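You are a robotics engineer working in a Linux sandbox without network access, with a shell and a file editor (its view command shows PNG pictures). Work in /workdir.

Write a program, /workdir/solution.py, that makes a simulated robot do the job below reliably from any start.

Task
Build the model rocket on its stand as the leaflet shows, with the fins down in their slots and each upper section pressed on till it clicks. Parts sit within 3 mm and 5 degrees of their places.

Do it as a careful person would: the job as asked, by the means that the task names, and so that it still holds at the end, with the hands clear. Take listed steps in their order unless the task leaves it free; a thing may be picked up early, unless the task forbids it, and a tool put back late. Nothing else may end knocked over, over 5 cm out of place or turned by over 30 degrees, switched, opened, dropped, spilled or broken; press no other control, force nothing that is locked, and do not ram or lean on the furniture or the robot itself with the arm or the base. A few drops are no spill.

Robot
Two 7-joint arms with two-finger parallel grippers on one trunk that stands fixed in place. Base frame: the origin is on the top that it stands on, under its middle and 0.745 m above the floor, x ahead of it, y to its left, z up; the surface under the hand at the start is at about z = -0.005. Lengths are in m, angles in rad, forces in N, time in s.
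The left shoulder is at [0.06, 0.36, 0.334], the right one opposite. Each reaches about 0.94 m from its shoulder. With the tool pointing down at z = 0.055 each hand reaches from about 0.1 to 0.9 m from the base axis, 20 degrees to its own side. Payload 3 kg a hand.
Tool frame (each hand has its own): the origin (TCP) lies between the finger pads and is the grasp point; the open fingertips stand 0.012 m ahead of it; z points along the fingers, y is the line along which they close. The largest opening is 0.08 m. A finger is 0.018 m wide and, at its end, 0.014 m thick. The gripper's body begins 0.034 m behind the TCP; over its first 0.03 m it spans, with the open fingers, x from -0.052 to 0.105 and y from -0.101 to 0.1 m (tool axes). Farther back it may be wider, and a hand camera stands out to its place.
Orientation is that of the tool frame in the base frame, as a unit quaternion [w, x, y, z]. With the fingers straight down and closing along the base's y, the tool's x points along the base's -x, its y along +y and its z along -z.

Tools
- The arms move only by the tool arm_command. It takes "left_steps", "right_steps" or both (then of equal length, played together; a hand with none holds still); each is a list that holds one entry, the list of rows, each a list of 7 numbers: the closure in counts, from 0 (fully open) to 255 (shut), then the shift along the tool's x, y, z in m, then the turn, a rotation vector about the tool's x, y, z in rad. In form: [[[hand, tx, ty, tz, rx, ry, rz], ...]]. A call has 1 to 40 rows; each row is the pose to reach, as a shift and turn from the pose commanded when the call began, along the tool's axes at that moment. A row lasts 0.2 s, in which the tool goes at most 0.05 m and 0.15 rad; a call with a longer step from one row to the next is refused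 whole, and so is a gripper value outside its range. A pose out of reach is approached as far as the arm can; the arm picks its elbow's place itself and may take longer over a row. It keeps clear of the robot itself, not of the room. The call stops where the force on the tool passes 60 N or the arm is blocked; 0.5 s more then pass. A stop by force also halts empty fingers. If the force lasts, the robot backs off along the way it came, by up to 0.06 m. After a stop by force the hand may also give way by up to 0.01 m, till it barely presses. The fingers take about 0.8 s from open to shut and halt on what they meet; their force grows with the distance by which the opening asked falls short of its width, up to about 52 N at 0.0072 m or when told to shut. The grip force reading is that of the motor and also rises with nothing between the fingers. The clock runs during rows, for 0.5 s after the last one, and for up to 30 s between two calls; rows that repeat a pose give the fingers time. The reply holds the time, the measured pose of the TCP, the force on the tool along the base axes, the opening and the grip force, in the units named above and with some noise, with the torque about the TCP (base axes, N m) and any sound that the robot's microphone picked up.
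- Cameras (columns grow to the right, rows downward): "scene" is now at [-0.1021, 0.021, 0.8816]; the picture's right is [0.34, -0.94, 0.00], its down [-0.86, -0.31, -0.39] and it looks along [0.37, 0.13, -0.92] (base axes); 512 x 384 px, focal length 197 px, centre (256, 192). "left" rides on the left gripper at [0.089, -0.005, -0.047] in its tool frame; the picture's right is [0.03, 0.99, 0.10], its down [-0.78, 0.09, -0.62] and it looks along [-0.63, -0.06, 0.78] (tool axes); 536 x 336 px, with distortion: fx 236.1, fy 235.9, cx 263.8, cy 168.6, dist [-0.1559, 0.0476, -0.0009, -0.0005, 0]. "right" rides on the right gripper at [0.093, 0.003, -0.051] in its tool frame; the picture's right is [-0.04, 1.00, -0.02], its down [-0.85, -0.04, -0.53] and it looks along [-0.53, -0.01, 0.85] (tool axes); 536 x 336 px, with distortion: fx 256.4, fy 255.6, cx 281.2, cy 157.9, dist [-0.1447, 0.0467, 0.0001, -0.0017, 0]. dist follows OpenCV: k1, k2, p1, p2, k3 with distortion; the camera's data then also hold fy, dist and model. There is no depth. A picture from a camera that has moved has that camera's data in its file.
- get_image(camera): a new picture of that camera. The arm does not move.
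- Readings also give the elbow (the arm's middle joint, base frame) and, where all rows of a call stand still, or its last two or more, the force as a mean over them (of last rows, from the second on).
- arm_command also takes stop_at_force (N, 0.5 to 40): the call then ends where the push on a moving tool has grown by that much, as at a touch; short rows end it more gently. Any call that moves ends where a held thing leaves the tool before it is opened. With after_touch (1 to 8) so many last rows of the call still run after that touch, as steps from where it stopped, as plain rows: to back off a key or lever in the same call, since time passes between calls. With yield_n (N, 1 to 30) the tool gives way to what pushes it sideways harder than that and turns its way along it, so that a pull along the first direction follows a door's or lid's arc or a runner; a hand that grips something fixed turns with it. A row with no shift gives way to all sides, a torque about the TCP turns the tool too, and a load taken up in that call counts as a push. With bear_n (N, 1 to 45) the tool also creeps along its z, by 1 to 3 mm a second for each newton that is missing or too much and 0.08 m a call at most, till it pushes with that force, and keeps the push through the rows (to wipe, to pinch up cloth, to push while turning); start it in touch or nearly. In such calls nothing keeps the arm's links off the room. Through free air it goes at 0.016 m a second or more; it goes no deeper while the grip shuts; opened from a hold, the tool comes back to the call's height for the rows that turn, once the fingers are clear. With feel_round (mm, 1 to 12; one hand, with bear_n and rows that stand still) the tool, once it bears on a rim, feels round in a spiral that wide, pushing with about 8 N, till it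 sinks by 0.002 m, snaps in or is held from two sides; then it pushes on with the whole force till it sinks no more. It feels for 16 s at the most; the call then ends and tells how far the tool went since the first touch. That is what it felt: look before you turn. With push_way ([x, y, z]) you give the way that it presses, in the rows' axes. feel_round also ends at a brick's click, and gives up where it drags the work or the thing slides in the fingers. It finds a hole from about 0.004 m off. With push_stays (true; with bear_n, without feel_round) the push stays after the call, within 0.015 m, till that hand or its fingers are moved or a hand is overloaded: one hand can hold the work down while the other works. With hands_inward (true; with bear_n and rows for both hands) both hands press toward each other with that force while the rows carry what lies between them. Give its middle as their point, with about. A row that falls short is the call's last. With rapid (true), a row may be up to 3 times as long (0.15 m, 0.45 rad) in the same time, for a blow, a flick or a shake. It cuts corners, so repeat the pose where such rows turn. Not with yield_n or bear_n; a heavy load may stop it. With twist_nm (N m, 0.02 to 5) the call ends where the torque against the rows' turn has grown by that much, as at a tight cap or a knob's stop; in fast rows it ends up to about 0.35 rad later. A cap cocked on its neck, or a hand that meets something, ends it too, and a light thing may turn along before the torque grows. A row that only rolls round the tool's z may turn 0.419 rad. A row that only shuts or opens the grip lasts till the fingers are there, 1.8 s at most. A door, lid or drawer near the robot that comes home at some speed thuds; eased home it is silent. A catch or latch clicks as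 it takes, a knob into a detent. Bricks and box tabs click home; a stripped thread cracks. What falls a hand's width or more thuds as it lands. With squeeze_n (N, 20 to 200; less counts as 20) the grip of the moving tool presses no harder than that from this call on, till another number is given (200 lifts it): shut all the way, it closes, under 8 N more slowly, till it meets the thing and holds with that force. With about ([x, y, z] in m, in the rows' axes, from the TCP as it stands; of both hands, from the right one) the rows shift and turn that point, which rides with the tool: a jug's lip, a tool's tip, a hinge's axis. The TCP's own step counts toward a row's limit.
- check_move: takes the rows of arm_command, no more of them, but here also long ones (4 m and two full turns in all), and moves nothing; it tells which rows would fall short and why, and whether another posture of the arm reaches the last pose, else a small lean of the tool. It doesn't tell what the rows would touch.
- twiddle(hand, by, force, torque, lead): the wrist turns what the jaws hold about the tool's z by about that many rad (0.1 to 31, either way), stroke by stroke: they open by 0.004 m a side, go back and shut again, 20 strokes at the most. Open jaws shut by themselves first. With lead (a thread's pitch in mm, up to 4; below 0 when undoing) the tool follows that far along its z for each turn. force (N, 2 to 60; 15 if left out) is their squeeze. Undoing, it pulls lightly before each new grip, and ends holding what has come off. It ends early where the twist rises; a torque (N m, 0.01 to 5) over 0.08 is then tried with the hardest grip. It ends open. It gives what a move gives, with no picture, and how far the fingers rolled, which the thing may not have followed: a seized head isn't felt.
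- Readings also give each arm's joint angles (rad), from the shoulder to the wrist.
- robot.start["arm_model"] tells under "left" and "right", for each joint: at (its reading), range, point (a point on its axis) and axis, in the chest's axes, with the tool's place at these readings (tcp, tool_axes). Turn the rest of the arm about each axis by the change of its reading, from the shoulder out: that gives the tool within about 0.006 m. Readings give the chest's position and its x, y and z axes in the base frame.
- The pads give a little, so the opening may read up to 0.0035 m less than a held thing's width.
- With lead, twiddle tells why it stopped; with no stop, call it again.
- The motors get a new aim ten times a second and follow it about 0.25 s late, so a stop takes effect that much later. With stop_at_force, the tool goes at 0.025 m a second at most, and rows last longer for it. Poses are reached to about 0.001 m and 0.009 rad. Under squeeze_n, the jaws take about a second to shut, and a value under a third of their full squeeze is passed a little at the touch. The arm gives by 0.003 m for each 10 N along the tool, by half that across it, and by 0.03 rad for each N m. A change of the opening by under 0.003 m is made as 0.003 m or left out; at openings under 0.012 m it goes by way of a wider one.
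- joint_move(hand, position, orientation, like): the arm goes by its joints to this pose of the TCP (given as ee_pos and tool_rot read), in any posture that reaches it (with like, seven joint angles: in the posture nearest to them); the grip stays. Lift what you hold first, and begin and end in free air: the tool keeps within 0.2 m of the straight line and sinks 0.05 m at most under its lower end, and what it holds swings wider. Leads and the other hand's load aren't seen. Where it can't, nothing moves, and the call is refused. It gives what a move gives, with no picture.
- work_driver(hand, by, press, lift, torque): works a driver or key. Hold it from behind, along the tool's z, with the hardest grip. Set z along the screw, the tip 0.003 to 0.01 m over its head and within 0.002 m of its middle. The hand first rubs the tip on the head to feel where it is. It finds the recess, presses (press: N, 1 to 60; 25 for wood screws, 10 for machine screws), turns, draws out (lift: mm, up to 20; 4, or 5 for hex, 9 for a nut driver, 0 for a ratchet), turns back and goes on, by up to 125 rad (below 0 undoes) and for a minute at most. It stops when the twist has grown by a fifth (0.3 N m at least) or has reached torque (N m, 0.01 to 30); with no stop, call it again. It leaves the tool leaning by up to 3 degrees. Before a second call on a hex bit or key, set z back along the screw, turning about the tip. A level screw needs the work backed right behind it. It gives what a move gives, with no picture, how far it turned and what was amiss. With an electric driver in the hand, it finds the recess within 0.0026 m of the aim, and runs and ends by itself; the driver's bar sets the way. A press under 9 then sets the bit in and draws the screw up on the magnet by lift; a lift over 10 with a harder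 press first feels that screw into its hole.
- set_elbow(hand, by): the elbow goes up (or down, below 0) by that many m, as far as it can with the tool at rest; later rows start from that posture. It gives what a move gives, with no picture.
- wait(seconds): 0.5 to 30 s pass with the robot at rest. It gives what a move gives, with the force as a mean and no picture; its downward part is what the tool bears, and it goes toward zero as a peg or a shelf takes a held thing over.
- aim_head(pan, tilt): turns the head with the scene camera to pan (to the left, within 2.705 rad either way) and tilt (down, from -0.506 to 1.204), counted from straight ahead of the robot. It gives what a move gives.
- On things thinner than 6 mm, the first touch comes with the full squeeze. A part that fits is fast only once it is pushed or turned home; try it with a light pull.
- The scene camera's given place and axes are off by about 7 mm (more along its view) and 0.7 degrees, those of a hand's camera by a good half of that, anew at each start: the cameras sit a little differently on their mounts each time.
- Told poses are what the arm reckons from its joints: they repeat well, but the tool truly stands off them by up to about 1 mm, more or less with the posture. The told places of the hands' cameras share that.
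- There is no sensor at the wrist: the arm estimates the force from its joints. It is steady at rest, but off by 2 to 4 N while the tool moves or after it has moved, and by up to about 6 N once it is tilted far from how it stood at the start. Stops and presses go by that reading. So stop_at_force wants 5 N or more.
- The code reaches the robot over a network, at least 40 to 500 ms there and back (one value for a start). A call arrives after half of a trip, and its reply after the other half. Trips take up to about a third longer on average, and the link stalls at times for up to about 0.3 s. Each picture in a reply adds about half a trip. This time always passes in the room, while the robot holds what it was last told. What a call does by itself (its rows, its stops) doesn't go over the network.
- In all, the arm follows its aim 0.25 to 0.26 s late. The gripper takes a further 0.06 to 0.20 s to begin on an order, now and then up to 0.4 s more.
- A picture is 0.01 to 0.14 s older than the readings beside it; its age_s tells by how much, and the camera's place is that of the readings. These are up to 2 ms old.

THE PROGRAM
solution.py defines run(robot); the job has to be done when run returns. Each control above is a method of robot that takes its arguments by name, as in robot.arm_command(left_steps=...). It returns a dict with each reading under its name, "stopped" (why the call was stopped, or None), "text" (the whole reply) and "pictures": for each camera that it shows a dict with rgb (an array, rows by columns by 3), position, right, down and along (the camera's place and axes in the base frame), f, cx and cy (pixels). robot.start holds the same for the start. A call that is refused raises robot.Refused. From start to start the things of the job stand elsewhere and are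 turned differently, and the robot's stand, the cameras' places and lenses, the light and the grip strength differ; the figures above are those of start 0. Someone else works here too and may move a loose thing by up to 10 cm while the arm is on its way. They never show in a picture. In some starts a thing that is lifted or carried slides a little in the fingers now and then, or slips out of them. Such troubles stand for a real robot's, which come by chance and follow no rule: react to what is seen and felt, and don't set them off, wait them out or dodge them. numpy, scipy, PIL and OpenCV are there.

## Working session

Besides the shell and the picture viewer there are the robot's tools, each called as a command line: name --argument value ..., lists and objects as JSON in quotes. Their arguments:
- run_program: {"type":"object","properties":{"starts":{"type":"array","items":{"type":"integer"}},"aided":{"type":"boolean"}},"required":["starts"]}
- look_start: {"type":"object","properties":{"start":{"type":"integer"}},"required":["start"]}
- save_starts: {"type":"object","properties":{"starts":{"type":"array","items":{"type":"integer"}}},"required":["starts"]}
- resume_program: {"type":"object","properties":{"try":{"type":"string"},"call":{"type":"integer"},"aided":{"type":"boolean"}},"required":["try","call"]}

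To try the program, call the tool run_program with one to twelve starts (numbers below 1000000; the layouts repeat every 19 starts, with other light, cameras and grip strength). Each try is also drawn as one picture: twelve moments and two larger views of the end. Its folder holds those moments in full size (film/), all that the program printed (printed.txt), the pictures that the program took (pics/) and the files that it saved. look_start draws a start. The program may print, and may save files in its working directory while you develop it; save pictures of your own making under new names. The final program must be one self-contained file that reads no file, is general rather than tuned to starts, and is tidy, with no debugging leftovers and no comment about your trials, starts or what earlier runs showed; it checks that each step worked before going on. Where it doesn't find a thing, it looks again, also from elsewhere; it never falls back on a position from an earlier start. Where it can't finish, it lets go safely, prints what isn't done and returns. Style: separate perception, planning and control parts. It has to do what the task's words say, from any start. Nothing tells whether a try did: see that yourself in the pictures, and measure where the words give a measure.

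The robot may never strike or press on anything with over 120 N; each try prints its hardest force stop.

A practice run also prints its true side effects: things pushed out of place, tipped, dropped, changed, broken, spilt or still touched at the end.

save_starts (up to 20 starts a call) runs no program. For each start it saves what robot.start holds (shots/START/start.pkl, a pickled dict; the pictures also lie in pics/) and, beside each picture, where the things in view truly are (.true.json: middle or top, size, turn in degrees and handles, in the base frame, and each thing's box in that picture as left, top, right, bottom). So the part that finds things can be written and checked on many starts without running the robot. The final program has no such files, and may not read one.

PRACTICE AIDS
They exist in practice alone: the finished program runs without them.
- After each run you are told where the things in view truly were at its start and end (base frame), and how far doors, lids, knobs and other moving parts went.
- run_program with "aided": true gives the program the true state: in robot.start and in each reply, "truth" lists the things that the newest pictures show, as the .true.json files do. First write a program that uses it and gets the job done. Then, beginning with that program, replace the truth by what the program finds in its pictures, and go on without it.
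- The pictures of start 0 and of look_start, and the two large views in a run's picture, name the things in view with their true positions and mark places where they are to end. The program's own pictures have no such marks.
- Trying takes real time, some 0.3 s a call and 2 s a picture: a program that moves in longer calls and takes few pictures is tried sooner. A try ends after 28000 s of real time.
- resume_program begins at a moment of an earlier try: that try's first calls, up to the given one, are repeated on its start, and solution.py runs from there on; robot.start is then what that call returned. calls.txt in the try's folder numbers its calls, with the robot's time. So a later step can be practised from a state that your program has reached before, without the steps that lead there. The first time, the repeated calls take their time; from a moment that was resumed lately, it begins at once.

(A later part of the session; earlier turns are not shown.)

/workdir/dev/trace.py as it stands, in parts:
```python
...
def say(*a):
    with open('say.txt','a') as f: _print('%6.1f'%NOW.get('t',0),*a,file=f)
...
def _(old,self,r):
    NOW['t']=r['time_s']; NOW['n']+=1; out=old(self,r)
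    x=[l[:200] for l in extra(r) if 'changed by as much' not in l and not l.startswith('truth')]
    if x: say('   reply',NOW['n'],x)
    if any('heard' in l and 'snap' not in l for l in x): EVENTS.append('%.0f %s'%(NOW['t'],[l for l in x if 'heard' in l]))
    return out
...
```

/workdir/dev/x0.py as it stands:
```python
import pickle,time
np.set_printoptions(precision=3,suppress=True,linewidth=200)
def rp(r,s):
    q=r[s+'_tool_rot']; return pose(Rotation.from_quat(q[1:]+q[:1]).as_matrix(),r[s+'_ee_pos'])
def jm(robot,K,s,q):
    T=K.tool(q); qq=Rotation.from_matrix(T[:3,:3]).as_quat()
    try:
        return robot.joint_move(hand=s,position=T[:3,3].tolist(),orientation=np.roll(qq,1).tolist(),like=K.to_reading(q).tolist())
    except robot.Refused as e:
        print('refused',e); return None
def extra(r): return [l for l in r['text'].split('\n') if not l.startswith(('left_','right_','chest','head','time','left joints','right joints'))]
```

run_program --starts '[28,29,31,33]' --aided true

```text
start 28: the program ran to its end; ended at 973 s after 514 calls; force stops 0; side effects: none; picture: runs/021_start28/film.png
truly, at the start (base frame, m): rocket stand middle [0.197, 0.113, 0.026], turned -106.0 degrees; fin can middle [0.085, -0.081, 0.02], turned -14.0 degrees; rocket fin middle [0.303, -0.129, 0.018], turned 41.0 degrees; rocket fin middle [0.335, -0.166, 0.018], turned 41.0 degrees; rocket fin middle [0.368, -0.2, 0.018], turned 43.0 degrees; body tube middle [0.392, 0.092, 0.012], turned 79.0 degrees; payload bay middle [0.237, 0.252, 0.01], turned 24.0 degrees; nose cone middle [0.283, -0.043, 0.005], turned -131.0 degrees; leaflet middle [0.468, 0.422, 0.117], turned 67.0 degrees; leaflet middle [0.608, 0.018, 0.117], turned -67.0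 degrees; flight camera middle [0.742, 0.417, 0.003], turned 35.0 degrees; deck plate middle [0.777, 0.042, 0.012], turned 172.0 degrees; stub antenna middle [0.724, 0.557, 0.009], turned 152.0 degrees; deck trestle middle [0.777, 0.042, -0.002], turned 82.0 degrees; clear dome middle [0.78, 0.539, 0.008], turned 103.0 degrees; leaflet middle [0.659, -0.425, 0.117], turned -74.0 degrees
truly, at the end (base frame, m): rocket stand middle [0.119, 0.166, 0.026], turned -106.0 degrees; fin can middle [0.118, 0.166, 0.05], turned -80.0 degrees; rocket fin middle [0.303, -0.13, 0.018], turned 41.0 degrees; rocket fin middle [0.334, -0.166, 0.018], turned 41.0 degrees; rocket fin middle [0.348, -0.184, 0.027], turned 40.0 degrees; body tube middle [0.43, 0.085, 0.012], turned -11.0 degrees; payload bay middle [0.237, 0.252, 0.01], turned 24.0 degrees; nose cone middle [0.291, -0.09, 0.005], turned 36.0 degrees
t 972 cpu 373 calls 513 pics 91 pecks [0] mem 588
65 TRUE stand moved [-78.0, 53.0, 0.0]
103 refused
108 DROP fin can at [0.246 0.051 0.131]
109 ['heard: thud']
112 Trying again: fin can has slipped out of the fingers.
504 DROP fin 3 at [ 0.359 -0.169  0.092]
509 Trying again: fin 3 has slipped out of the fingers.
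562 Trying again: the hand has met something before fin 2.
573 Trying again: the hand has met something before fin 2.
600 Trying again: the hand has met something before fin 2.
628 Trying again: the hand has met something before fin 2.
647 Trying again: the hand has met something before fin 2.
672 Trying again: the hand has met something before fin 2.
698 Trying again: the hand has met something before fin 2.
715 Trying again: the hand has met something before fin 2.
741 Trying again: the hand has met something before fin 2.
764 Trying again: the hand has met something before fin 2.
782 Trying again: the hand has met something before fin 2.
811 Trying again: the hand has met something before fin 2.
840 Trying again: the hand has met something before fin 2.
861 Trying again: the hand has met something before fin 2.
879 Trying again: the hand has met something before fin 2.
904 Trying again: the hand has met something before fin 2.
918 Trying again: the hand has met something before fin 2.
947 Trying again: the hand has met something before fin 2.
964 Trying again: the hand has met something before fin 2.
964 Not done: fin 1, fin 2, fin 3, body tube, payload bay, nose cone not fitted, as the fin could not be fitted.

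start 29: the program ran to its end; ended at 1553 s after 789 calls; force stops 0; side effects: qc leaflet was pushed out of place; picture: runs/021_start29/film.png
truly, at the start (base frame, m): rocket stand middle [0.148, -0.152, 0.03], turned 49.0 degrees; fin can middle [0.231, 0.098, 0.024], turned 73.0 degrees; rocket fin middle [0.288, -0.039, 0.023], turned 19.0 degrees; rocket fin middle [0.304, -0.091, 0.023], turned 20.0 degrees; rocket fin middle [0.323, -0.142, 0.023], turned 20.0 degrees; body tube middle [0.122, 0.097, 0.015], turned 67.0 degrees; payload bay middle [0.249, 0.255, 0.014], turned 144.0 degrees; nose cone middle [0.077, 0.231, 0.009], turned 96.0 degrees; leaflet middle [0.628, -0.452, 0.117], turned -92.0 degrees; leaflet middle [0.501, -0.038, 0.117], turned -85.0 degrees; planet carrier middle [0.406, -0.353, 0.007], turned -46.0 degrees; deck plate middle [0.754, 0.024, 0.015], turned 154.0 degrees; deck trestle middle [0.754, 0.024, 0.001], turned 64.0 degrees; gearbox bridge middle [0.48, -0.534, -0.002], turned -108.0 degrees; ring gear middle [0.317, -0.42, 0.01], turned -77.0 degrees; quadcopter frame middle [0.772, 0.318, 0.011], turned 162.0 degrees
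truly, at the end (base frame, m): rocket stand middle [0.148, -0.152, 0.03], turned 49.0 degrees; fin can middle [0.147, -0.152, 0.055], turned 119.0 degrees; rocket fin middle [0.116, -0.17, 0.052], turned -151.0 degrees; rocket fin middle [0.148, -0.116, 0.051], turned 89.0 degrees; rocket fin middle [0.178, -0.171, 0.051], turned -31.0 degrees; body tube middle [0.058, -0.075, 0.015], turned 2.0 degrees; payload bay middle [0.249, 0.255, 0.014], turned 144.0 degrees; nose cone middle [0.077, 0.231, 0.009], turned 96.0 degrees
t 1553 cpu 566 calls 787 pics 133 pecks [0, 0, 2, 1] mem 582
114 DROP fin can at [ 0.136 -0.004  0.149]
115 ['heard: thud']
118 Trying again: fin can has slipped out of the fingers.
190 slid fin can [1.4, -0.4, 32.0]
255 DROP fin 3 at [ 0.323 -0.151  0.098]
260 Trying again: fin 3 has slipped out of the fingers.
353 DROP fin 2 at [ 0.31  -0.109  0.133]
358 Trying again: fin 2 has slipped out of the fingers.
410 DROP fin 1 at [ 0.2   -0.145  0.149]
412 ['heard: thud, thud']
416 Trying again: fin 1 has slipped out of the fingers.
456 hand_over
593 hand_over
628 Trying again: fin 1 cannot be brought there as it is held.
631 put_down
779 DROP body tube at [0.142 0.077 0.104]
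784 Trying again: body tube has slipped out of the fingers.
824 Trying again: body tube is not where it was.
1544 refused
1546 refused
1550 Not done: body tube, payload bay, nose cone not fitted, as body tube is nowhere to be seen.

start 31: the program ran to its end; ended at 1306 s after 887 calls; force stops 3, the hardest at 82 N; side effects: qc leaflet was pushed out of place; gb leaflet was pushed out of place; picture: runs/021_start31/film.png
truly, at the start (base frame, m): rocket stand middle [0.284, -0.004, 0.03], turned 72.0 degrees; fin can middle [0.149, 0.073, 0.024], turned -164.0 degrees; body tube middle [0.389, 0.302, 0.015], turned -107.0 degrees; payload bay middle [0.236, 0.279, 0.013], turned -128.0 degrees; nose cone middle [0.362, 0.171, 0.008], turned -58.0 degrees; leaflet middle [0.53, -0.149, 0.119], turned -112.0 degrees; leaflet middle [0.643, 0.284, 0.119], turned 121.0 degrees; stub antenna middle [0.908, 0.326, 0.01], turned 96.0 degrees; deck plate middle [0.819, -0.19, 0.012], turned 154.0 degrees; flight camera middle [0.923, 0.236, 0.004], turned 103.0 degrees; deck trestle middle [0.819, -0.19, -0.001], turned 64.0 degrees; clear dome middle [0.979, 0.25, 0.009], turned 79.0 degrees
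truly, at the end (base frame, m): rocket stand middle [0.284, -0.004, 0.03], turned 72.0 degrees; fin can middle [0.285, -0.003, 0.057], turned 48.0 degrees; rocket fin middle [0.277, -0.04, 0.053], turned -102.0 degrees; rocket fin middle [0.256, 0.021, 0.053], turned 142.0 degrees; rocket fin middle [0.321, 0.008, 0.053], turned 17.0 degrees; body tube middle [0.285, -0.003, 0.124], turned -174.0 degrees; payload bay middle [0.285, -0.003, 0.193], turned -47.0 degrees; nose cone middle [0.285, -0.003, 0.247], turned 24.0 degrees
t 1306 cpu 183 calls 886 pics 133 pecks [0, 0, 1, 0, 0, 0, 0] mem 444
408 DROP fin 2 at [ 0.308 -0.002  0.156]
410 ['heard: thud, thud']
414 Trying again: fin 2 has slipped out of the fingers.
458 slid fin [5.2, -8.0, -27.8]
516 hand_over
544 slid fin [0.1, -1.3, -3.0]
568 slid fin [1.0, -2.5, -5.0]
624 slid fin [0.9, -1.6, -52.5]
624 hand_over
652 Trying again: fin 3 cannot be brought there as it is held.
654 put_down
745 Trying again: body tube lies a little otherwise.
749 Trying again: body tube lies a little otherwise.
769 DROP body tube at [0.457 0.048 0.189]
770 ['heard: thud, thud']
774 Trying again: body tube has slipped out of the fingers.
812 Trying again: the left arm was stopped on its way.
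831 Trying again: body tube is not where it was.
954 Trying again: payload bay is not where it was.
998 DROP payload bay at [0.249 0.162 0.251]
1000 ['heard: thud']
1003 Trying again: payload bay has slipped out of the fingers.
1062 slid payload bay [0.2, 0.2, -44.4]
1072 Looking again: stand is not where it was.
1137 DROP nose cone at [0.291 0.055 0.259]
1138 ['heard: thud']
1141 Trying again: nose cone has slipped out of the fingers.
1264 slid nose cone [-0.2, -0.3, 27.2]
1264 refused
1300 The rocket is built.

start 33: the program ran to its end; ended at 1974 s after 998 calls; force stops 0; side effects: rk nose on the floor; picture: runs/021_start33/film.png
truly, at the start (base frame, m): rocket stand middle [0.201, 0.035, 0.035], turned -155.0 degrees; fin can middle [0.176, 0.18, 0.028], turned -123.0 degrees; rocket fin middle [0.197, -0.092, 0.026], turned 9.0 degrees; rocket fin middle [0.203, -0.139, 0.026], turned 10.0 degrees; rocket fin middle [0.214, -0.185, 0.026], turned 9.0 degrees; body tube middle [0.28, 0.234, 0.019], turned 111.0 degrees; payload bay middle [0.34, 0.044, 0.017], turned 177.0 degrees; nose cone middle [0.279, 0.322, 0.012], turned -155.0 degrees; leaflet middle [0.689, -0.419, 0.119], turned -89.0 degrees; planet carrier middle [0.535, -0.401, 0.01], turned -38.0 degrees; leaflet middle [0.545, 0.0, 0.119], turned -73.0 degrees; gearbox bridge middle [0.528, -0.54, 0.001], turned -61.0 degrees; leaflet middle [0.502, 0.442, 0.119], turned 136.0 degrees; ring gear middle [0.35, -0.443, 0.011], turned -32.0 degrees; gearbox base middle [0.421, -0.604, 0.025], turned -62.0 degrees; quadcopter frame middle [0.864, 0.261, 0.014], turned 62.0 degrees
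truly, at the end (base frame, m): rocket stand middle [0.201, 0.035, 0.035], turned -155.0 degrees; fin can middle [0.201, 0.035, 0.061], turned 22.0 degrees; rocket fin middle [0.176, 0.005, 0.058], turned -130.0 degrees; rocket fin middle [0.185, 0.07, 0.058], turned 116.0 degrees; body tube middle [0.201, 0.035, 0.131], turned 0.0 degrees; payload bay middle [0.201, 0.035, 0.202], turned -5.0 degrees
t 1974 cpu 386 calls 994 pics 173 pecks [0, 3, 3, 1, 0, 0] mem 601
456 DROP fin 3 at [ 0.226 -0.017  0.154]
458 ['heard: thud']
462 Trying again: fin 3 has slipped out of the fingers.
513 hand_over
652 hand_over
652 Trying again: fin 2 cannot be passed from hand to hand.
652 put_down
695 hand_over
853 Trying another viewpoint: the left arm finds no way.
944 hand_over
944 Trying again: fin 3 cannot be passed from hand to hand.
944 put_down
988 hand_over
1028 refused
1031 refused
1089 Trying again: body tube is not where it was.
1151 DROP body tube at [0.346 0.202 0.195]
1153 ['heard: thud']
1157 Trying again: body tube has slipped out of the fingers.
1283 slid payload bay [-1.3, -1.7, 163.0]
1288 DROP payload bay at [0.285 0.033 0.23 ]
1293 Trying again: payload bay has slipped out of the fingers.
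1402 Trying again: nose cone is not where it was.
1459 DROP nose cone at [0.231 0.113 0.275]
1461 ['heard: thud']
1464 ['heard: thud, thud, thud']
1464 Trying again: nose cone has slipped out of the fingers.
1964 refused
1966 refused
1971 Not done: nose cone not fitted, as nose cone is nowhere to be seen.
```

```bash
cd /workdir && grep -v "STEP" runs/021_start28/say.txt | cut -c1-200 | sed -n 1,75p
```

```text
  37.7 survey 0 8 {'fin holder': [0.336, -0.165, -0.0], 'stand': [0.197, 0.113, 0.027], 'fin 1': [0.302, -0.129, 0.018], 'fin 2': [0.334, -0.166, 0.018], 'fin 3': [0.368, -0.201, 0.018], 'body tube': 
  65.1    TRUE stand moved [0.197, 0.113, 0.026] [0.119, 0.166, 0.026]
  67.5 track 1 stand False [0.0, 0.0, 0.0] [-0.0, 0.0, 0.0] clar -0.02 pts [322, 377]
  70.3 survey 2 1 {'stand': [0.119, 0.166, 0.027]} missing []
  81.5 track 3 stand True [0.2, 0.2, -0.7] [-0.1, 0.0, 0.1] clar 1.10 pts [388, 389, 388]
  81.5 gauge [-0.007  0.947] -> -0.0074 0.9423 [0.119 0.166 0.026]
  81.5 --- reach call 57 fin can right lean -20 hold 0.6 cost 2.7 
  90.2 track 5 fin can True [1.0, -0.1, 0.4] [-0.0, -0.0, -44.1] clar 0.97 pts [511]
  93.7 track 6 fin can True [-0.0, -0.2, 0.1] [0.1, 0.0, 0.2] clar 0.99 pts [511, 487]
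 103.4 in_hand 7 fin can  [0.4, -0.0, -0.4] [0.1, -0.8, -0.0] clar 1.21 w 0.0395
 103.4    why it found no way there; nothing moved
 103.4    REFUSED hop right [ 0.209  0.284  0.759 -2.74  -2.381  3.369  1.687] [-0.111  0.221  0.989 -2.477 -1.286  2.835  0.98 ]
 107.7    DROP fin can [0.262 0.057 0.097]
 109.1    reply 79 ['heard: thud']
 112.2 >>> Trying again: fin can has slipped out of the fingers.
 126.8 survey 8 3 {} missing ['fin can']
 197.2 survey 9 8 {'fin can': [0.663, -0.654, 0.012]} missing []
 227.7 survey 10 3 {} missing ['fin can']
 272.6 survey 11 3 {'fin can': [0.348, 0.096, 0.012]} missing []
 336.7 survey 12 3 {'fin can': [0.355, 0.036, 0.011]} missing []
 408.1 survey 13 3 {'fin can': [0.245, 0.05, 0.01]} missing []
 408.1 --- reach call 184 fin can right lean -50 hold 1.4 cost 2.2 
 438.1 track 14 fin can True [0.9, -0.7, 1.4] [0.1, -0.0, -0.1] clar 1.12 pts [330]
 441.6 track 15 fin can True [-0.0, 0.2, 0.1] [0.2, 0.0, 0.1] clar 1.09 pts [330, 273]
 449.3 in_hand 16 fin can  [0.0, -0.2, 0.2] [-0.0, -0.6, -0.1] clar 1.21 w 0.0388
 457.8 in_hand 17 fin can  [0.4, -0.1, -0.2] [0.0, -0.2, -0.1] clar 0.98 w 0.0388
 461.2 in_hand 18 fin can  [0.4, -0.2, -0.1] [0.0, -0.2, -0.1] clar 0.97 w 0.0388
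 461.2 track 19 stand True [0.4, 0.1, 0.0] [0.2, 0.2, -0.0] clar 1.06 pts [216]
 464.2 in_hand 20 fin can  [0.4, -0.1, -0.2] [0.0, -0.2, -0.1] clar 0.98 w 0.0388
 464.2 track 21 stand True [0.1, 0.0, -0.0] [-0.0, -0.0, 0.0] clar 1.06 pts [216, 259]
 468.1   entered [0.2, 0.3, -6.3]
 473.7    stop {'speed': 0.01, 'stop_at_force': 8} [0.0, -0.0, 8.1] [-0.5  0.3 -0.8]
 473.7   lowered [-0.0, -0.1, 0.1]
 484.6 track 22 stand True [-0.2, -0.2, 0.6] [-0.1, -0.2, -0.0] clar 1.13 pts [166]
 484.6 on_rocket 23 fin can ('h 0.7 like 0.91', [-0.1, -0.1])
 484.6 --- reach call 227 fin 3 right lean 18 hold 0.3 cost 2.3 
 492.8 track 24 fin 3 True [0.1, -0.1, 0.9] [0.0, -0.0, 1.1] clar 1.38 pts [140]
 496.2 track 25 fin 3 True [-0.1, -0.3, 0.9] [-0.1, -0.1, 0.2] clar 1.33 pts [140, 170]
 503.0 in_hand 26 fin  [0.3, 0.1, -0.1] [-0.0, 0.0, 0.0] clar 1.44 w 0.0029
 504.4    DROP fin 3 [ 0.34  -0.184  0.065]
 509.3 >>> Trying again: fin 3 has slipped out of the fingers.
 523.3 survey 27 3 {'fin 3': [0.293, -0.091, 0.014]} missing []
 523.3 --- reach call 257 fin 2 right lean 18 hold 0.3 cost 2.4 
 556.9 track 28 fin 2 True [0.2, -0.1, 0.7] [-0.0, -0.0, 0.2] clar 1.38 pts [139]
 560.3 track 29 fin 2 True [-0.2, -0.0, 0.8] [-0.1, 0.0, 0.1] clar 1.36 pts [139, 166]
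 561.7    stop {'stop_at_force': 8} [6.9, 6.9, 29.7] [1.1 0.3 1.4]
 561.7 >>> Trying again: the hand has met something before fin 2.
 563.7 --- reach call 267 fin 2 right lean 18 hold 0.3 cost 6.0 
 568.5 track 30 fin 2 True [-0.0, 0.2, 0.5] [-0.0, -0.0, -0.2] clar 1.37 pts [140]
 572.0 track 31 fin 2 True [-0.1, -0.1, -0.1] [-0.0, 0.0, 0.2] clar 1.36 pts [140, 167]
 573.4    stop {'stop_at_force': 8} [7.0, 6.4, 29.3] [-0.9  0.4  1. ]
 573.4 >>> Trying again: the hand has met something before fin 2.
 575.4 --- reach call 277 fin 2 left lean 38 hold 2.4 cost 7.0 
 594.7 track 32 fin 2 True [-0.1, 0.4, 0.2] [0.1, 0.1, -0.3] clar 1.26 pts [140]
 598.1 track 33 fin 2 True [-0.2, -0.1, -0.0] [0.0, 0.1, 0.2] clar 1.35 pts [140, 119]
 599.7    stop {'stop_at_force': 8} [13.1, 12.6, 23.2] [-0.3  0.   2.3]
 599.7 >>> Trying again: the hand has met something before fin 2.
 602.4 --- reach call 292 fin 2 right lean 18 hold 2.8 cost 7.1 
 623.6 track 34 fin 2 True [1.7, 0.6, -1.1] [0.1, 0.0, 0.1] clar 1.42 pts [224]
 627.1 track 35 fin 2 True [-0.1, -0.0, -0.3] [0.1, 0.0, -0.1] clar 1.43 pts [222, 214]
 628.5    stop {'stop_at_force': 8} [6.8, 6.0, 28.9] [1.9 0.7 1. ]
 628.5 >>> Trying again: the hand has met something before fin 2.
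 630.5 --- reach call 309 fin 2 right lean -22 hold 0.9 cost 10.1 
 642.4 track 36 fin 2 True [-1.5, -1.1, 0.1] [-0.0, -0.0, -0.2] clar 1.32 pts [138]
 645.8 track 37 fin 2 True [0.1, 0.0, -0.2] [-0.1, -0.0, 0.0] clar 1.30 pts [138, 131]
 647.1    stop {'stop_at_force': 8} [-9.5, -8.3, 31.1] [ 0.1 -2.1 -0.1]
 647.1 >>> Trying again: the hand has met something before fin 2.
 648.9 --- reach call 321 fin 2 left lean 38 hold 2.4 cost 11.3 
 667.3 track 38 fin 2 True [-0.0, 0.3, 0.7] [0.0, 0.0, -0.0] clar 1.31 pts [135]
 670.7 track 39 fin 2 True [-0.0, -0.0, 0.5] [0.1, 0.1, 0.1] clar 1.38 pts [136, 118]
 672.3    stop {'stop_at_force': 8} [13.4, 11.0, 21.6] [-0.8  1.1  1.2]
 672.3 >>> Trying again: the hand has met something before fin 2.
 674.3 --- reach call 336 fin 2 right lean 28 hold 3.1 cost 11.7 
 693.2 track 40 fin 2 True [1.5, 0.4, -1.1] [-0.0, -0.0, 0.2] clar 1.44 pts [217]
 696.7 track 41 fin 2 True [0.7, 0.6, 0.1] [0.0, 0.0, -0.2] clar 1.42 pts [218, 197]
```

View /workdir/runs/021_start28/film.png

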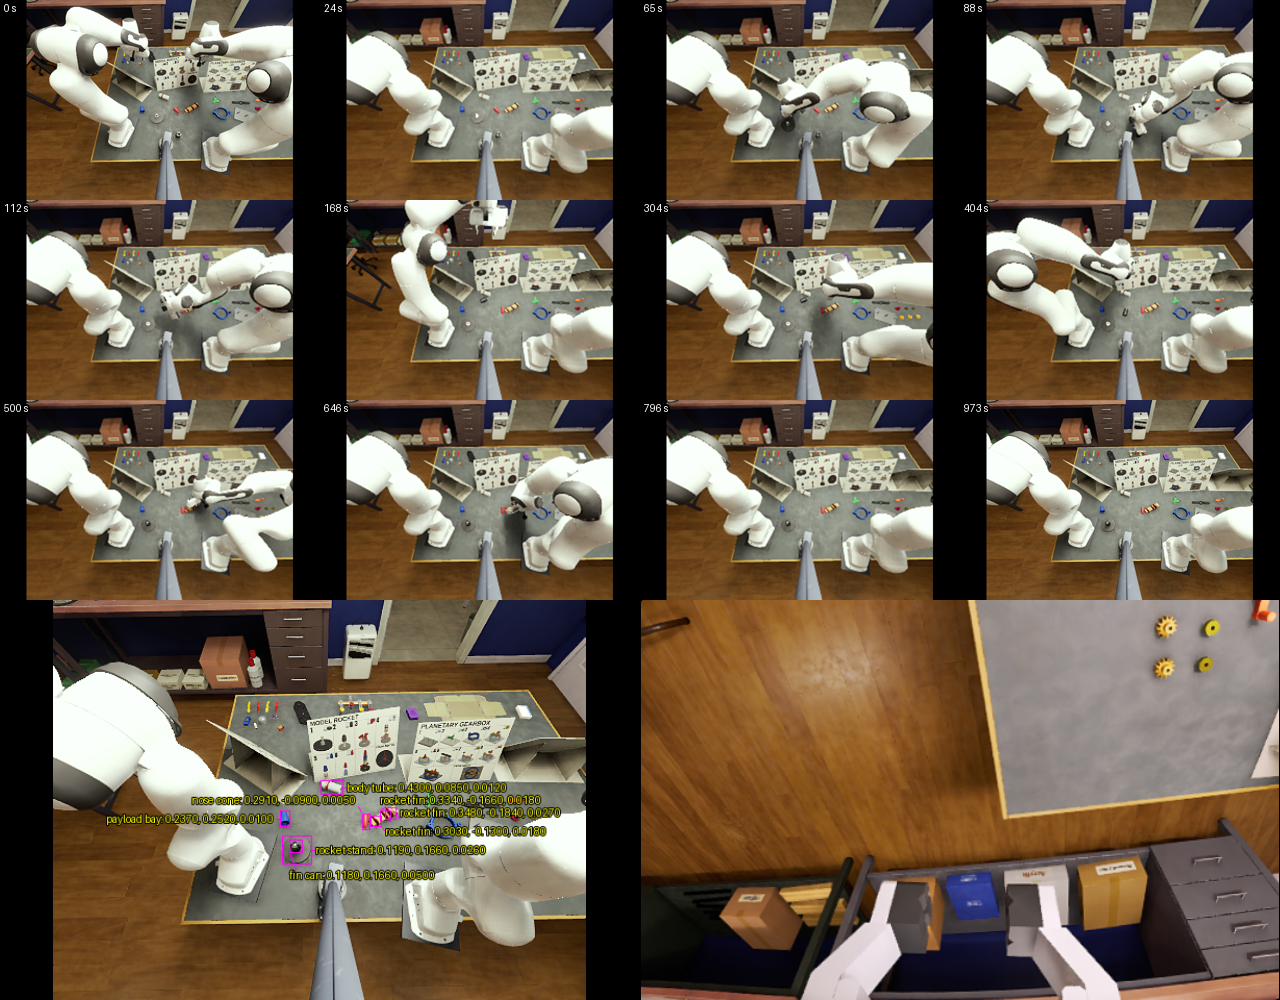

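```bash
cd /workdir && grep -v "STEP" runs/021_start29/say.txt | cut -c1-170 | awk '$1>405' | grep -v "entered\|lowered" | cut -c1-150 | awk '!/track .* True/ && !(/in_hand/ && !/SLID/)'; echo ------; grep -v "STEP" runs/021_start31/say.txt | cut -c1-210 | awk '$1>735 && $1<960' | grep -v "entered\|lowered"
```

```text
 410.5    DROP fin 1 [ 0.217 -0.128  0.12 ]
 412.2    reply 242 ['heard: thud, thud']
 415.5 >>> Trying again: fin 1 has slipped out of the fingers.
 428.2 survey 38 3 {'fin 1': [0.242, -0.059, -0.003]} missing []
 428.2 --- reach call 254 fin 2 left lean -173 hold 1.6 cost 2.8 edges
 456.1 --- hand_over call 270
 522.3   peck [-0.2, 0.7, 1.6] seen [-0.1, 0.8, 1.4] miss [0.8, -0.3, 0.0]
 531.7   peck [-0.1, -0.1, 1.0] seen [-0.1, 0.1, 1.4] miss [0.2, -0.3, 0.0]
 543.5    stop {'speed': 0.01, 'stop_at_force': 8} [0.2, 0.2, 9.4] [0.2 2.3 2.1]
 555.5 on_rocket 54 fin 2 ('h 0.2 like 1.01', [-0.2, -0.5])
 555.5 --- reach call 341 fin 1 left lean -173 hold 1.6 cost 3.4 edges
 593.3 --- hand_over call 364
 628.4 >>> Trying again: fin 1 cannot be brought there as it is held.
 631.0 --- put_down call 386
 649.4    stop {'speed': 0.008, 'stop_at_force': 5} [0.4, -0.2, 7.3] [1.1 2.6 1. ]
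 652.8 --- reach call 402 fin 1 left lean -12 hold 0.6 cost 4.5 
 709.1   peck [0.1, -0.9, 0.6] seen [0.2, -0.6, 0.8] miss [0.5, 0.5, 0.0]
 720.8    stop {'speed': 0.01, 'stop_at_force': 8} [0.3, -0.5, 9.0] [0.2 0.3 2.2]
 728.9 on_rocket 72 fin 1 None
 739.4 on_rocket 74 fin 1 ('h 0.7 like 0.44', [0.3, -0.0])
 742.7 --- reach call 462 body tube right lean -65 hold 0.0 cost 0.4 
 779.2    DROP body tube [0.141 0.03  0.098]
 784.0 >>> Trying again: body tube has slipped out of the fingers.
 804.0 survey 78 3 {'body tube': [0.076, 0.06, 0.016]} missing []
 804.0 --- reach call 507 body tube right lean -65 hold 0.8 cost 2.5 
 823.9 track 79 body tube False [0.0, 0.0, 0.0] [0.0, 0.0, 0.0] clar 0.09 pts [395]
 823.9 >>> Trying again: body tube is not where it was.
 850.0 survey 80 3 {'body tube': [0.087, 0.003, 0.016]} missing []
 922.8 survey 81 3 {'body tube': [0.069, -0.049, 0.015]} missing []
1003.3 survey 82 3 {} missing ['body tube']
1079.1 survey 83 8 {'body tube': [0.057, -0.075, 0.015]} missing []
1113.3    hop dev left [-0.456 -1.216 -0.232 -1.386 -1.885  2.423 -2.164] [-0.039 -1.267  0.034 -1.433 -2.243  2.115 -2.324]
1116.8    hop dev left [-0.564 -1.014 -1.143 -1.501 -1.007  2.418 -2.335] [-0.289 -1.394 -0.81  -1.472 -1.574  2.044 -2.234]
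1120.8    hop dev left [-0.463 -0.932 -1.316 -1.716 -0.656  2.226 -2.473] [-0.362 -1.181 -1.189 -1.685 -0.976  2.056 -2.324]
1127.5 survey 84 3 {} missing ['body tube']
1160.3    hop dev left [-1.058 -0.911 -0.908 -1.852 -0.826  2.049 -2.473] [-0.598 -1.363 -0.73  -1.808 -1.387  1.582 -2.274]
1182.6 survey 85 3 {} missing ['body tube']
1229.3 survey 86 3 {} missing ['body tube']
1242.7 survey 87 3 {} missing ['body tube']
1291.4 survey 88 3 {} missing ['body tube']
1320.3 survey 89 3 {} missing ['body tube']
1371.9 survey 90 3 {} missing ['body tube']
1420.7 survey 91 3 {} missing ['body tube']
1470.3 survey 92 3 {} missing ['body tube']
1525.8 survey 93 3 {} missing ['body tube']
1543.5    why it found no way there; nothing moved
1543.5    REFUSED hop right [-1.471 -0.258 -0.024 -1.909 -0.005  1.651  0.785] [-0.709 -1.307 -0.164 -2.236 -0.318  0.6    0.313]
1546.2    why it found no way there; nothing moved
1546.2    REFUSED hop right [-1.058 -0.78  -0.11  -2.068 -0.168  1.119  0.57 ] [-0.709 -1.307 -0.164 -2.236 -0.318  0.6    0.313]
1550.1 survey 94 2 {} missing ['body tube']
1550.1 >>> Not done: body tube, payload bay, nose cone not fitted, as body tube is nowhere to be seen.
------
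 736.8    reply 513 ['stops so far: 2, the hardest at 79 N']
 738.3    reply 514 ['stops so far: 2, the hardest at 79 N']
 740.8    reply 515 ['stops so far: 2, the hardest at 79 N']
 742.0    reply 517 ['stops so far: 2, the hardest at 79 N']
 743.4    reply 519 ['stops so far: 2, the hardest at 79 N']
 744.7    reply 521 ['stops so far: 2, the hardest at 79 N']
 744.7 track 74 body tube True [9.1, -5.5, 1.3] [0.0, -0.0, 9.0] clar 0.81 pts [395]
 744.7 >>> Trying again: body tube lies a little otherwise.
 744.7 --- reach call 522 body tube right lean -65 hold 0.0 cost 0.5 
 746.1    reply 523 ['stops so far: 2, the hardest at 79 N']
 748.2    reply 524 ['stops so far: 2, the hardest at 79 N']
 749.4    reply 526 ['stops so far: 2, the hardest at 79 N']
 749.4 track 75 body tube True [-1.4, -11.0, -0.0] [0.2, -0.0, 0.0] clar 1.46 pts [399]
 749.4 >>> Trying again: body tube lies a little otherwise.
 749.4 --- reach call 527 body tube right lean -65 hold 0.0 cost 0.5 
 751.7    reply 528 ['stops so far: 2, the hardest at 79 N']
 752.6    reply 529 ['stops so far: 2, the hardest at 79 N']
 753.8    reply 531 ['stops so far: 2, the hardest at 79 N']
 753.8 track 76 body tube True [0.2, -0.0, -0.3] [0.1, -0.0, 0.0] clar 1.46 pts [394]
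 756.4    reply 533 ['stops so far: 2, the hardest at 79 N']
 757.5    reply 534 ['stops so far: 2, the hardest at 79 N']
 757.5 track 77 body tube True [-0.2, 0.1, 0.6] [-0.1, 0.0, -0.0] clar 1.48 pts [394, 322]
 760.0    reply 536 ['stops so far: 2, the hardest at 79 N']
 761.8    reply 537 ['stops so far: 2, the hardest at 79 N']
 763.0    reply 538 ['stops so far: 2, the hardest at 79 N']
 764.3    reply 539 ['stops so far: 2, the hardest at 79 N']
 765.4    reply 540 ['stops so far: 2, the hardest at 79 N']
 765.4 in_hand 78 body tube  [-0.1, -0.0, 0.1] [-0.0, 0.5, 0.0] clar 1.42 w 0.042
 767.9    reply 542 ['stops so far: 2, the hardest at 79 N']
 768.8    reply 543 ['stops so far: 2, the hardest at 79 N']
 768.8    DROP body tube [0.487 0.071 0.158]
 770.3    reply 544 ['heard: thud, thud', 'stops so far: 2, the hardest at 79 N']
 771.9    reply 545 ['stops so far: 2, the hardest at 79 N']
 773.5    reply 546 ['stops so far: 2, the hardest at 79 N']
 773.5 >>> Trying again: body tube has slipped out of the fingers.
 774.8    reply 547 ['stops so far: 2, the hardest at 79 N']
 776.6    reply 548 ['stops so far: 2, the hardest at 79 N']
 777.8    reply 549 ['stops so far: 2, the hardest at 79 N']
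 779.1    reply 551 ['stops so far: 2, the hardest at 79 N']
 780.4    reply 553 ['stops so far: 2, the hardest at 79 N']
 783.5    reply 555 ['stops so far: 2, the hardest at 79 N']
 784.6    reply 556 ['stops so far: 2, the hardest at 79 N']
 787.9    reply 558 ['stops so far: 2, the hardest at 79 N']
 789.0    reply 559 ['stops so far: 2, the hardest at 79 N']
 790.3    reply 561 ['stops so far: 2, the hardest at 79 N']
 791.6    reply 563 ['stops so far: 2, the hardest at 79 N']
 791.6 survey 79 3 {'body tube': [0.397, -0.095, 0.015]} missing []
 791.6 --- reach call 564 body tube left lean -75 hold 0.3 cost 1.8 
 802.1    reply 565 ['stops so far: 2, the hardest at 79 N']
 804.6    reply 566 ['stops so far: 2, the hardest at 79 N']
 806.7    reply 567 ['stops so far: 2, the hardest at 79 N']
 809.6    reply 568 ['stops so far: 2, the hardest at 79 N']
 811.6    reply 569 ['stops so far: 3, the hardest at 82 N', 'stopped (left hand): the force on the tool passed its limit at 82 N (the readings are from after the stop); the commanded pose is now the measured o
 811.6 >>> Trying again: the left arm was stopped on its way.
 811.6 --- reach call 569 body tube right lean -75 hold 0.3 cost 2.2 
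 813.8    reply 570 ['stops so far: 3, the hardest at 82 N']
 816.2    reply 571 ['stops so far: 3, the hardest at 82 N']
 818.7    reply 572 ['stops so far: 3, the hardest at 82 N']
 821.7    reply 573 ['stops so far: 3, the hardest at 82 N']
 824.0    reply 574 ['stops so far: 3, the hardest at 82 N']
 826.8    reply 575 ['stops so far: 3, the hardest at 82 N']
 828.1    reply 577 ['stops so far: 3, the hardest at 82 N']
 829.4    reply 579 ['stops so far: 3, the hardest at 82 N']
 830.7    reply 581 ['stops so far: 3, the hardest at 82 N']
 830.7 track 80 body tube False [0.0, 0.0, 0.0] [0.0, 0.0, 0.0] clar 0.13 pts [499]
 830.7 >>> Trying again: body tube is not where it was.
 832.9    reply 583 ['stops so far: 3, the hardest at 82 N']
 834.1    reply 584 ['stops so far: 3, the hardest at 82 N']
 835.2    reply 585 ['stops so far: 3, the hardest at 82 N']
 836.5    reply 587 ['stops so far: 3, the hardest at 82 N']
 837.9    reply 589 ['stops so far: 3, the hardest at 82 N']
 841.5    reply 591 ['stops so far: 3, the hardest at 82 N']
 842.6    reply 592 ['stops so far: 3, the hardest at 82 N']
 843.9    reply 594 ['stops so far: 3, the hardest at 82 N']
 845.2    reply 596 ['stops so far: 3, the hardest at 82 N']
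 849.5    reply 598 ['stops so far: 3, the hardest at 82 N']
 853.6    reply 599 ['stops so far: 3, the hardest at 82 N']
 854.7    reply 600 ['stops so far: 3, the hardest at 82 N']
 854.7 survey 81 3 {'body tube': [0.337, -0.095, 0.015]} missing []
 854.7 --- reach call 601 body tube right lean -75 hold 0.3 cost 2.4 
 869.8    reply 602 ['stops so far: 3, the hardest at 82 N']
 874.0    reply 603 ['stops so far: 3, the hardest at 82 N']
 875.3    reply 605 ['stops so far: 3, the hardest at 82 N']
 875.3 track 82 body tube True [0.1, -0.2, 0.1] [-0.3, 0.0, 0.1] clar 1.47 pts [510]
 877.9    reply 607 ['stops so far: 3, the hardest at 82 N']
 879.0    reply 608 ['stops so far: 3, the hardest at 82 N']
 879.0 track 83 body tube True [0.0, 0.0, 0.0] [0.0, -0.0, -0.0] clar 1.48 pts [510, 428]
 881.6    reply 610 ['stops so far: 3, the hardest at 82 N']
 883.6    reply 611 ['stops so far: 3, the hardest at 82 N']
 884.8    reply 612 ['stops so far: 3, the hardest at 82 N']
 886.2    reply 613 ['stops so far: 3, the hardest at 82 N']
 887.3    reply 614 ['stops so far: 3, the hardest at 82 N']
 888.6    reply 616 ['stops so far: 3, the hardest at 82 N']
 888.6 in_hand 84 body tube  [-0.2, -0.0, 0.1] [-0.0, -0.0, 0.1] clar 1.22 w 0.042
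 890.4    reply 619 ['stops so far: 3, the hardest at 82 N']
 892.8    reply 620 ['stops so far: 3, the hardest at 82 N']
 895.6    reply 621 ['stops so far: 3, the hardest at 82 N']
 896.7    reply 622 ['stops so far: 3, the hardest at 82 N']
 898.0    reply 624 ['stops so far: 3, the hardest at 82 N']
 899.4    reply 626 ['stops so far: 3, the hardest at 82 N']
 899.4 in_hand 85 body tube  [-0.2, 0.0, 0.1] [-0.0, -0.0, 0.1] clar 1.18 w 0.042
 903.2    reply 629 ['stops so far: 3, the hardest at 82 N']
 904.3    reply 630 ['stops so far: 3, the hardest at 82 N']
 905.6    reply 632 ['stops so far: 3, the hardest at 82 N']
 907.0    reply 634 ['stops so far: 3, the hardest at 82 N']
 907.0 in_hand 86 body tube  [-0.4, -0.0, 0.1] [-0.0, -0.2, 0.1] clar 1.15 w 0.042
 907.0 track 87 stand True [0.2, 0.5, 0.3] [0.1, -0.1, -1.4] clar 1.11 pts [82]
 908.9    reply 636 ['stops so far: 3, the hardest at 82 N']
 910.0    reply 637 ['stops so far: 3, the hardest at 82 N']
 911.4    reply 639 ['stops so far: 3, the hardest at 82 N']
 912.7    reply 641 ['stops so far: 3, the hardest at 82 N']
 912.7 in_hand 88 body tube  [-0.4, -0.0, 0.1] [-0.0, -0.2, 0.1] clar 1.29 w 0.042
 912.7 track 89 stand True [-0.0, 0.0, -0.2] [-0.0, 0.1, 2.5] clar 0.85 pts [79, 84]
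 914.5    reply 643 ['stops so far: 3, the hardest at 82 N']
 916.8    reply 644 ['stops so far: 3, the hardest at 82 N']
 918.4    reply 645 ['stops so far: 3, the hardest at 82 N']
 919.6    reply 646 ['stops so far: 3, the hardest at 82 N']
 919.6    stop {'speed': 0.01, 'stop_at_force': 8} [0.0, 0.0, 9.8] [-0.5  1.6  2.8]
 921.5    reply 647 ['stops so far: 3, the hardest at 82 N']
 922.6    reply 648 ['stops so far: 3, the hardest at 82 N']
 922.6    stop {'speed': 0.006, 'stop_at_force': 20} [0.3, 0.3, 18.0] [-0.3  2.   3.3]
 925.4    reply 649 ['stops so far: 3, the hardest at 82 N']
 926.5    reply 650 ['stops so far: 3, the hardest at 82 N']
 926.5    stop {'speed': 0.006, 'stop_at_force': 32} [-0.1, -0.7, 17.9] [-1.4  2.4  2.9]
 929.8    reply 651 ['heard: snap', 'stops so far: 3, the hardest at 82 N']
 930.9    reply 652 ['stops so far: 3, the hardest at 82 N']
 930.9    stop {'speed': 0.006, 'stop_at_force': 40} [0.7, 0.3, 17.2] [-1.   1.4  4.2]
 932.1    reply 653 ['stops so far: 3, the hardest at 82 N']
 934.1    reply 654 ['stops so far: 3, the hardest at 82 N']
 936.2    reply 655 ['stops so far: 3, the hardest at 82 N']
 938.0    reply 656 ['stops so far: 3, the hardest at 82 N']
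 939.3    reply 657 ['stops so far: 3, the hardest at 82 N']
 940.4    reply 658 ['stops so far: 3, the hardest at 82 N']
 941.7    reply 660 ['stops so far: 3, the hardest at 82 N']
 943.0    reply 662 ['stops so far: 3, the hardest at 82 N']
 943.0 track 90 stand True [0.3, 0.3, -0.6] [0.0, -0.1, -0.7] clar 1.36 pts [204]
 943.0 on_rocket 91 body tube ('h 0.4 like 1.20', [-0.2, 0.2])
 943.0 --- reach call 663 payload bay right lean -85 hold 2.9 cost 4.7 
 946.1    reply 664 ['stops so far: 3, the hardest at 82 N']
 947.9    reply 665 ['stops so far: 3, the hardest at 82 N']
 949.8    reply 666 ['stops so far: 3, the hardest at 82 N']
 951.0    reply 668 ['stops so far: 3, the hardest at 82 N']
 952.3    reply 670 ['stops so far: 3, the hardest at 82 N']
 953.6    reply 672 ['stops so far: 3, the hardest at 82 N']
 953.6 track 92 payload bay False [0.0, 0.0, 0.0] [0.0, 0.0, 0.0] clar -0.02 pts [250]
 953.6 >>> Trying again: payload bay is not where it was.
 956.0    reply 674 ['stops so far: 3, the hardest at 82 N']
 957.4    reply 675 ['stops so far: 3, the hardest at 82 N']
 958.5    reply 676 ['stops so far: 3, the hardest at 82 N']
```

```bash
cd /workdir && cat > dev/sl.sh <<'E'
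#!/bin/bash
# sl.sh RUN t0 t1 [all]
sed "s/'stops so far: [0-9]*, the hardest at [0-9]* N'//" /workdir/runs/$1/say.txt | grep -v "STEP\|entered\|lowered\|reply [0-9]* \[\]" | awk -v a=$2 -v b=$3 -v all=$4 '$1>=a && $1<=b && (all || (!/track .* True/ && !(/in_hand/ && !/SLID/) && !/stop \{.speed/))' | cut -c1-${W:-170}
E
chmod +x dev/sl.sh; sed -i "s/if 'changed by as much' not in l and/if 'changed by as much' not in l and 'stops so far' not in l and/" dev/trace.py; W=400 dev/sl.sh 021_start31 0 420; sed -n '/^class Run/,$p' dev/load.py | cut -c1-330
```

```text
  47.6 survey 0 8 {'fin holder': [0.142, -0.099, 0.0], 'stand': [0.285, -0.004, 0.032], 'fin 1': [0.117, -0.147, 0.02], 'fin 2': [0.144, -0.101, 0.02], 'fin 3': [0.164, -0.051, 0.02], 'body tube': [0.389, 0.303, 0.015], 'nose cone': [0.363, 0.171, 0.008], 'payload bay': [0.237, 0.28, 0.014], 'fin can': [0.15, 0.074, 0.025]} missing []
  78.8 gauge [-0.005  1.022] -> -0.0060 1.0250 [ 0.285 -0.003  0.031]
  78.8 --- reach call 62 fin can right lean -10 hold 0.3 cost 0.8 
 108.1    DROP fin can [0.184 0.099 0.139]
 109.5    reply 87 ['heard: thud']
 112.8 >>> Trying again: fin can has slipped out of the fingers.
 124.2 survey 6 3 {'fin can': [0.34, 0.273, 0.015]} missing []
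 124.2 --- reach call 99 fin can right lean -50 hold 2.9 cost 4.5 
 150.9    stop {'stop_at_force': 8} [-3.0, -10.5, 15.6] [1.2 0.8 1.2]
 150.9 >>> Trying again: the hand has met something before fin can.
 153.2 --- reach call 109 fin can right lean 70 hold 3.5 cost 6.5 
 168.6    stop {'stop_at_force': 8} [1.2, 1.1, 4.1] [-0.4 -0.2  1.1]
 168.6 >>> Trying again: the hand has met something before fin can.
 170.7 --- reach call 120 fin can left lean -50 hold 2.9 cost 7.0 
 187.5    reply 126 [, 'stopped (left hand): the force on the tool passed its limit at 77 N (the readings are from after the stop); the commanded pose is now the measured one']
 187.5 >>> Trying again: the left arm was stopped on its way.
 187.5 --- reach call 126 fin can left lean 80 hold 3.5 cost 8.1 
 192.0    reply 127 [, 'stopped (left hand): the force on the tool passed its limit at 79 N (the readings are from after the stop); the commanded pose is now the measured one']
 192.0 >>> Trying again: the left arm was stopped on its way.
 192.0 --- reach call 127 fin can right lean -50 hold 2.9 cost 9.4 
 254.6 on_rocket 20 fin can ('h 0.8 like 1.19', [-0.3, 0.0])
 254.6 --- reach call 171 fin 1 left lean 8 hold 0.0 cost 0.8 
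 289.8    DROP fin 1 [ 0.095 -0.118  0.081]
 294.7 >>> Trying again: fin 1 has slipped out of the fingers.
 312.1 survey 24 3 {'fin 1': [0.112, -0.138, 0.017]} missing []
 312.1 --- reach call 214 fin 1 left lean 8 hold 0.0 cost 1.2 
 325.0 >>> Trying again: fin 1 lies a little otherwise.
 327.3 --- reach call 225 fin 3 left lean 18 hold 0.3 cost 1.4 
 348.4    DROP fin 3 [ 0.215 -0.028  0.114]
 350.2    reply 247 ['heard: thud', ]
 353.7 >>> Trying again: fin 3 has slipped out of the fingers.
 367.7 survey 29 3 {'fin 3': [0.254, -0.017, 0.012]} missing []
 367.7 --- reach call 259 fin 2 left lean 8 hold 0.8 cost 2.3 
 407.5    DROP fin 2 [ 0.285 -0.006  0.127]
 410.1    reply 285 ['heard: thud, thud', ]
 413.6 >>> Trying again: fin 2 has slipped out of the fingers.
class Run:
    def __init__(R,name):
        R.name=name; f=open(f'/workdir/runs/{name}/log.pkl','rb'); R.d=pickle.load(f); R.old=isinstance(R.d,dict)
        if not R.old:
            f.seek(0); R.d=collections.defaultdict(list)
            try:
                while True: k,e=pickle.load(f); R.d[k].append(e)
            except EOFError: pass
            for e in R.d['log']:
                for j,T in zip(e['views'],e.get('poses',[])): R.d['views'][j]['pose']=T
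        R.log=R.d['log']
    def view(R,i):
        e=R.d['views'][i]; v=View(dict(e['pic'],rgb=cv2.imdecode(e['pic']['rgb'],1)),e['tool'],e['opening']); v.place(e['pose']); v.truth=e.get('truth'); return v
    def views(R,i):
        e=R.log[i]; V=[R.view(j) for j in e['views']]
        for v,s in zip(V,e['screens']): v.screens+=[und(t) for t in s]
        return V
    def scene(R,i):
        e=R.log[i]; S=Scene([(.06,.36,.334),(.06,-.36,.334)]); S.floor,S.size,S.built=e['floor'],e['size'],list(e['built'])
        S.things={n:und(t) for n,t in e['things'].items()}; S.leaflets=[und(t) for t in e['leaflets']]; S.lost={n:und(t) for n,t in e.get('lost',{}).items()}
        S.clutter=[Thing(Kind('clutter',Blocks([box(*zip(c.min(0),c.max(0)))],1.0,[])),T) for c,T in e.get('clutter',[])]
        if e['what'] in('track','gauge'): S.things[e['name']]=und(e['before'])
        if R.old and 'stand' in S.things:
            B,S.built=[n for n in S.built if n!='stand'],[]
            for n in B:
                if n in S.things: S.build_in(n)
        return S
```

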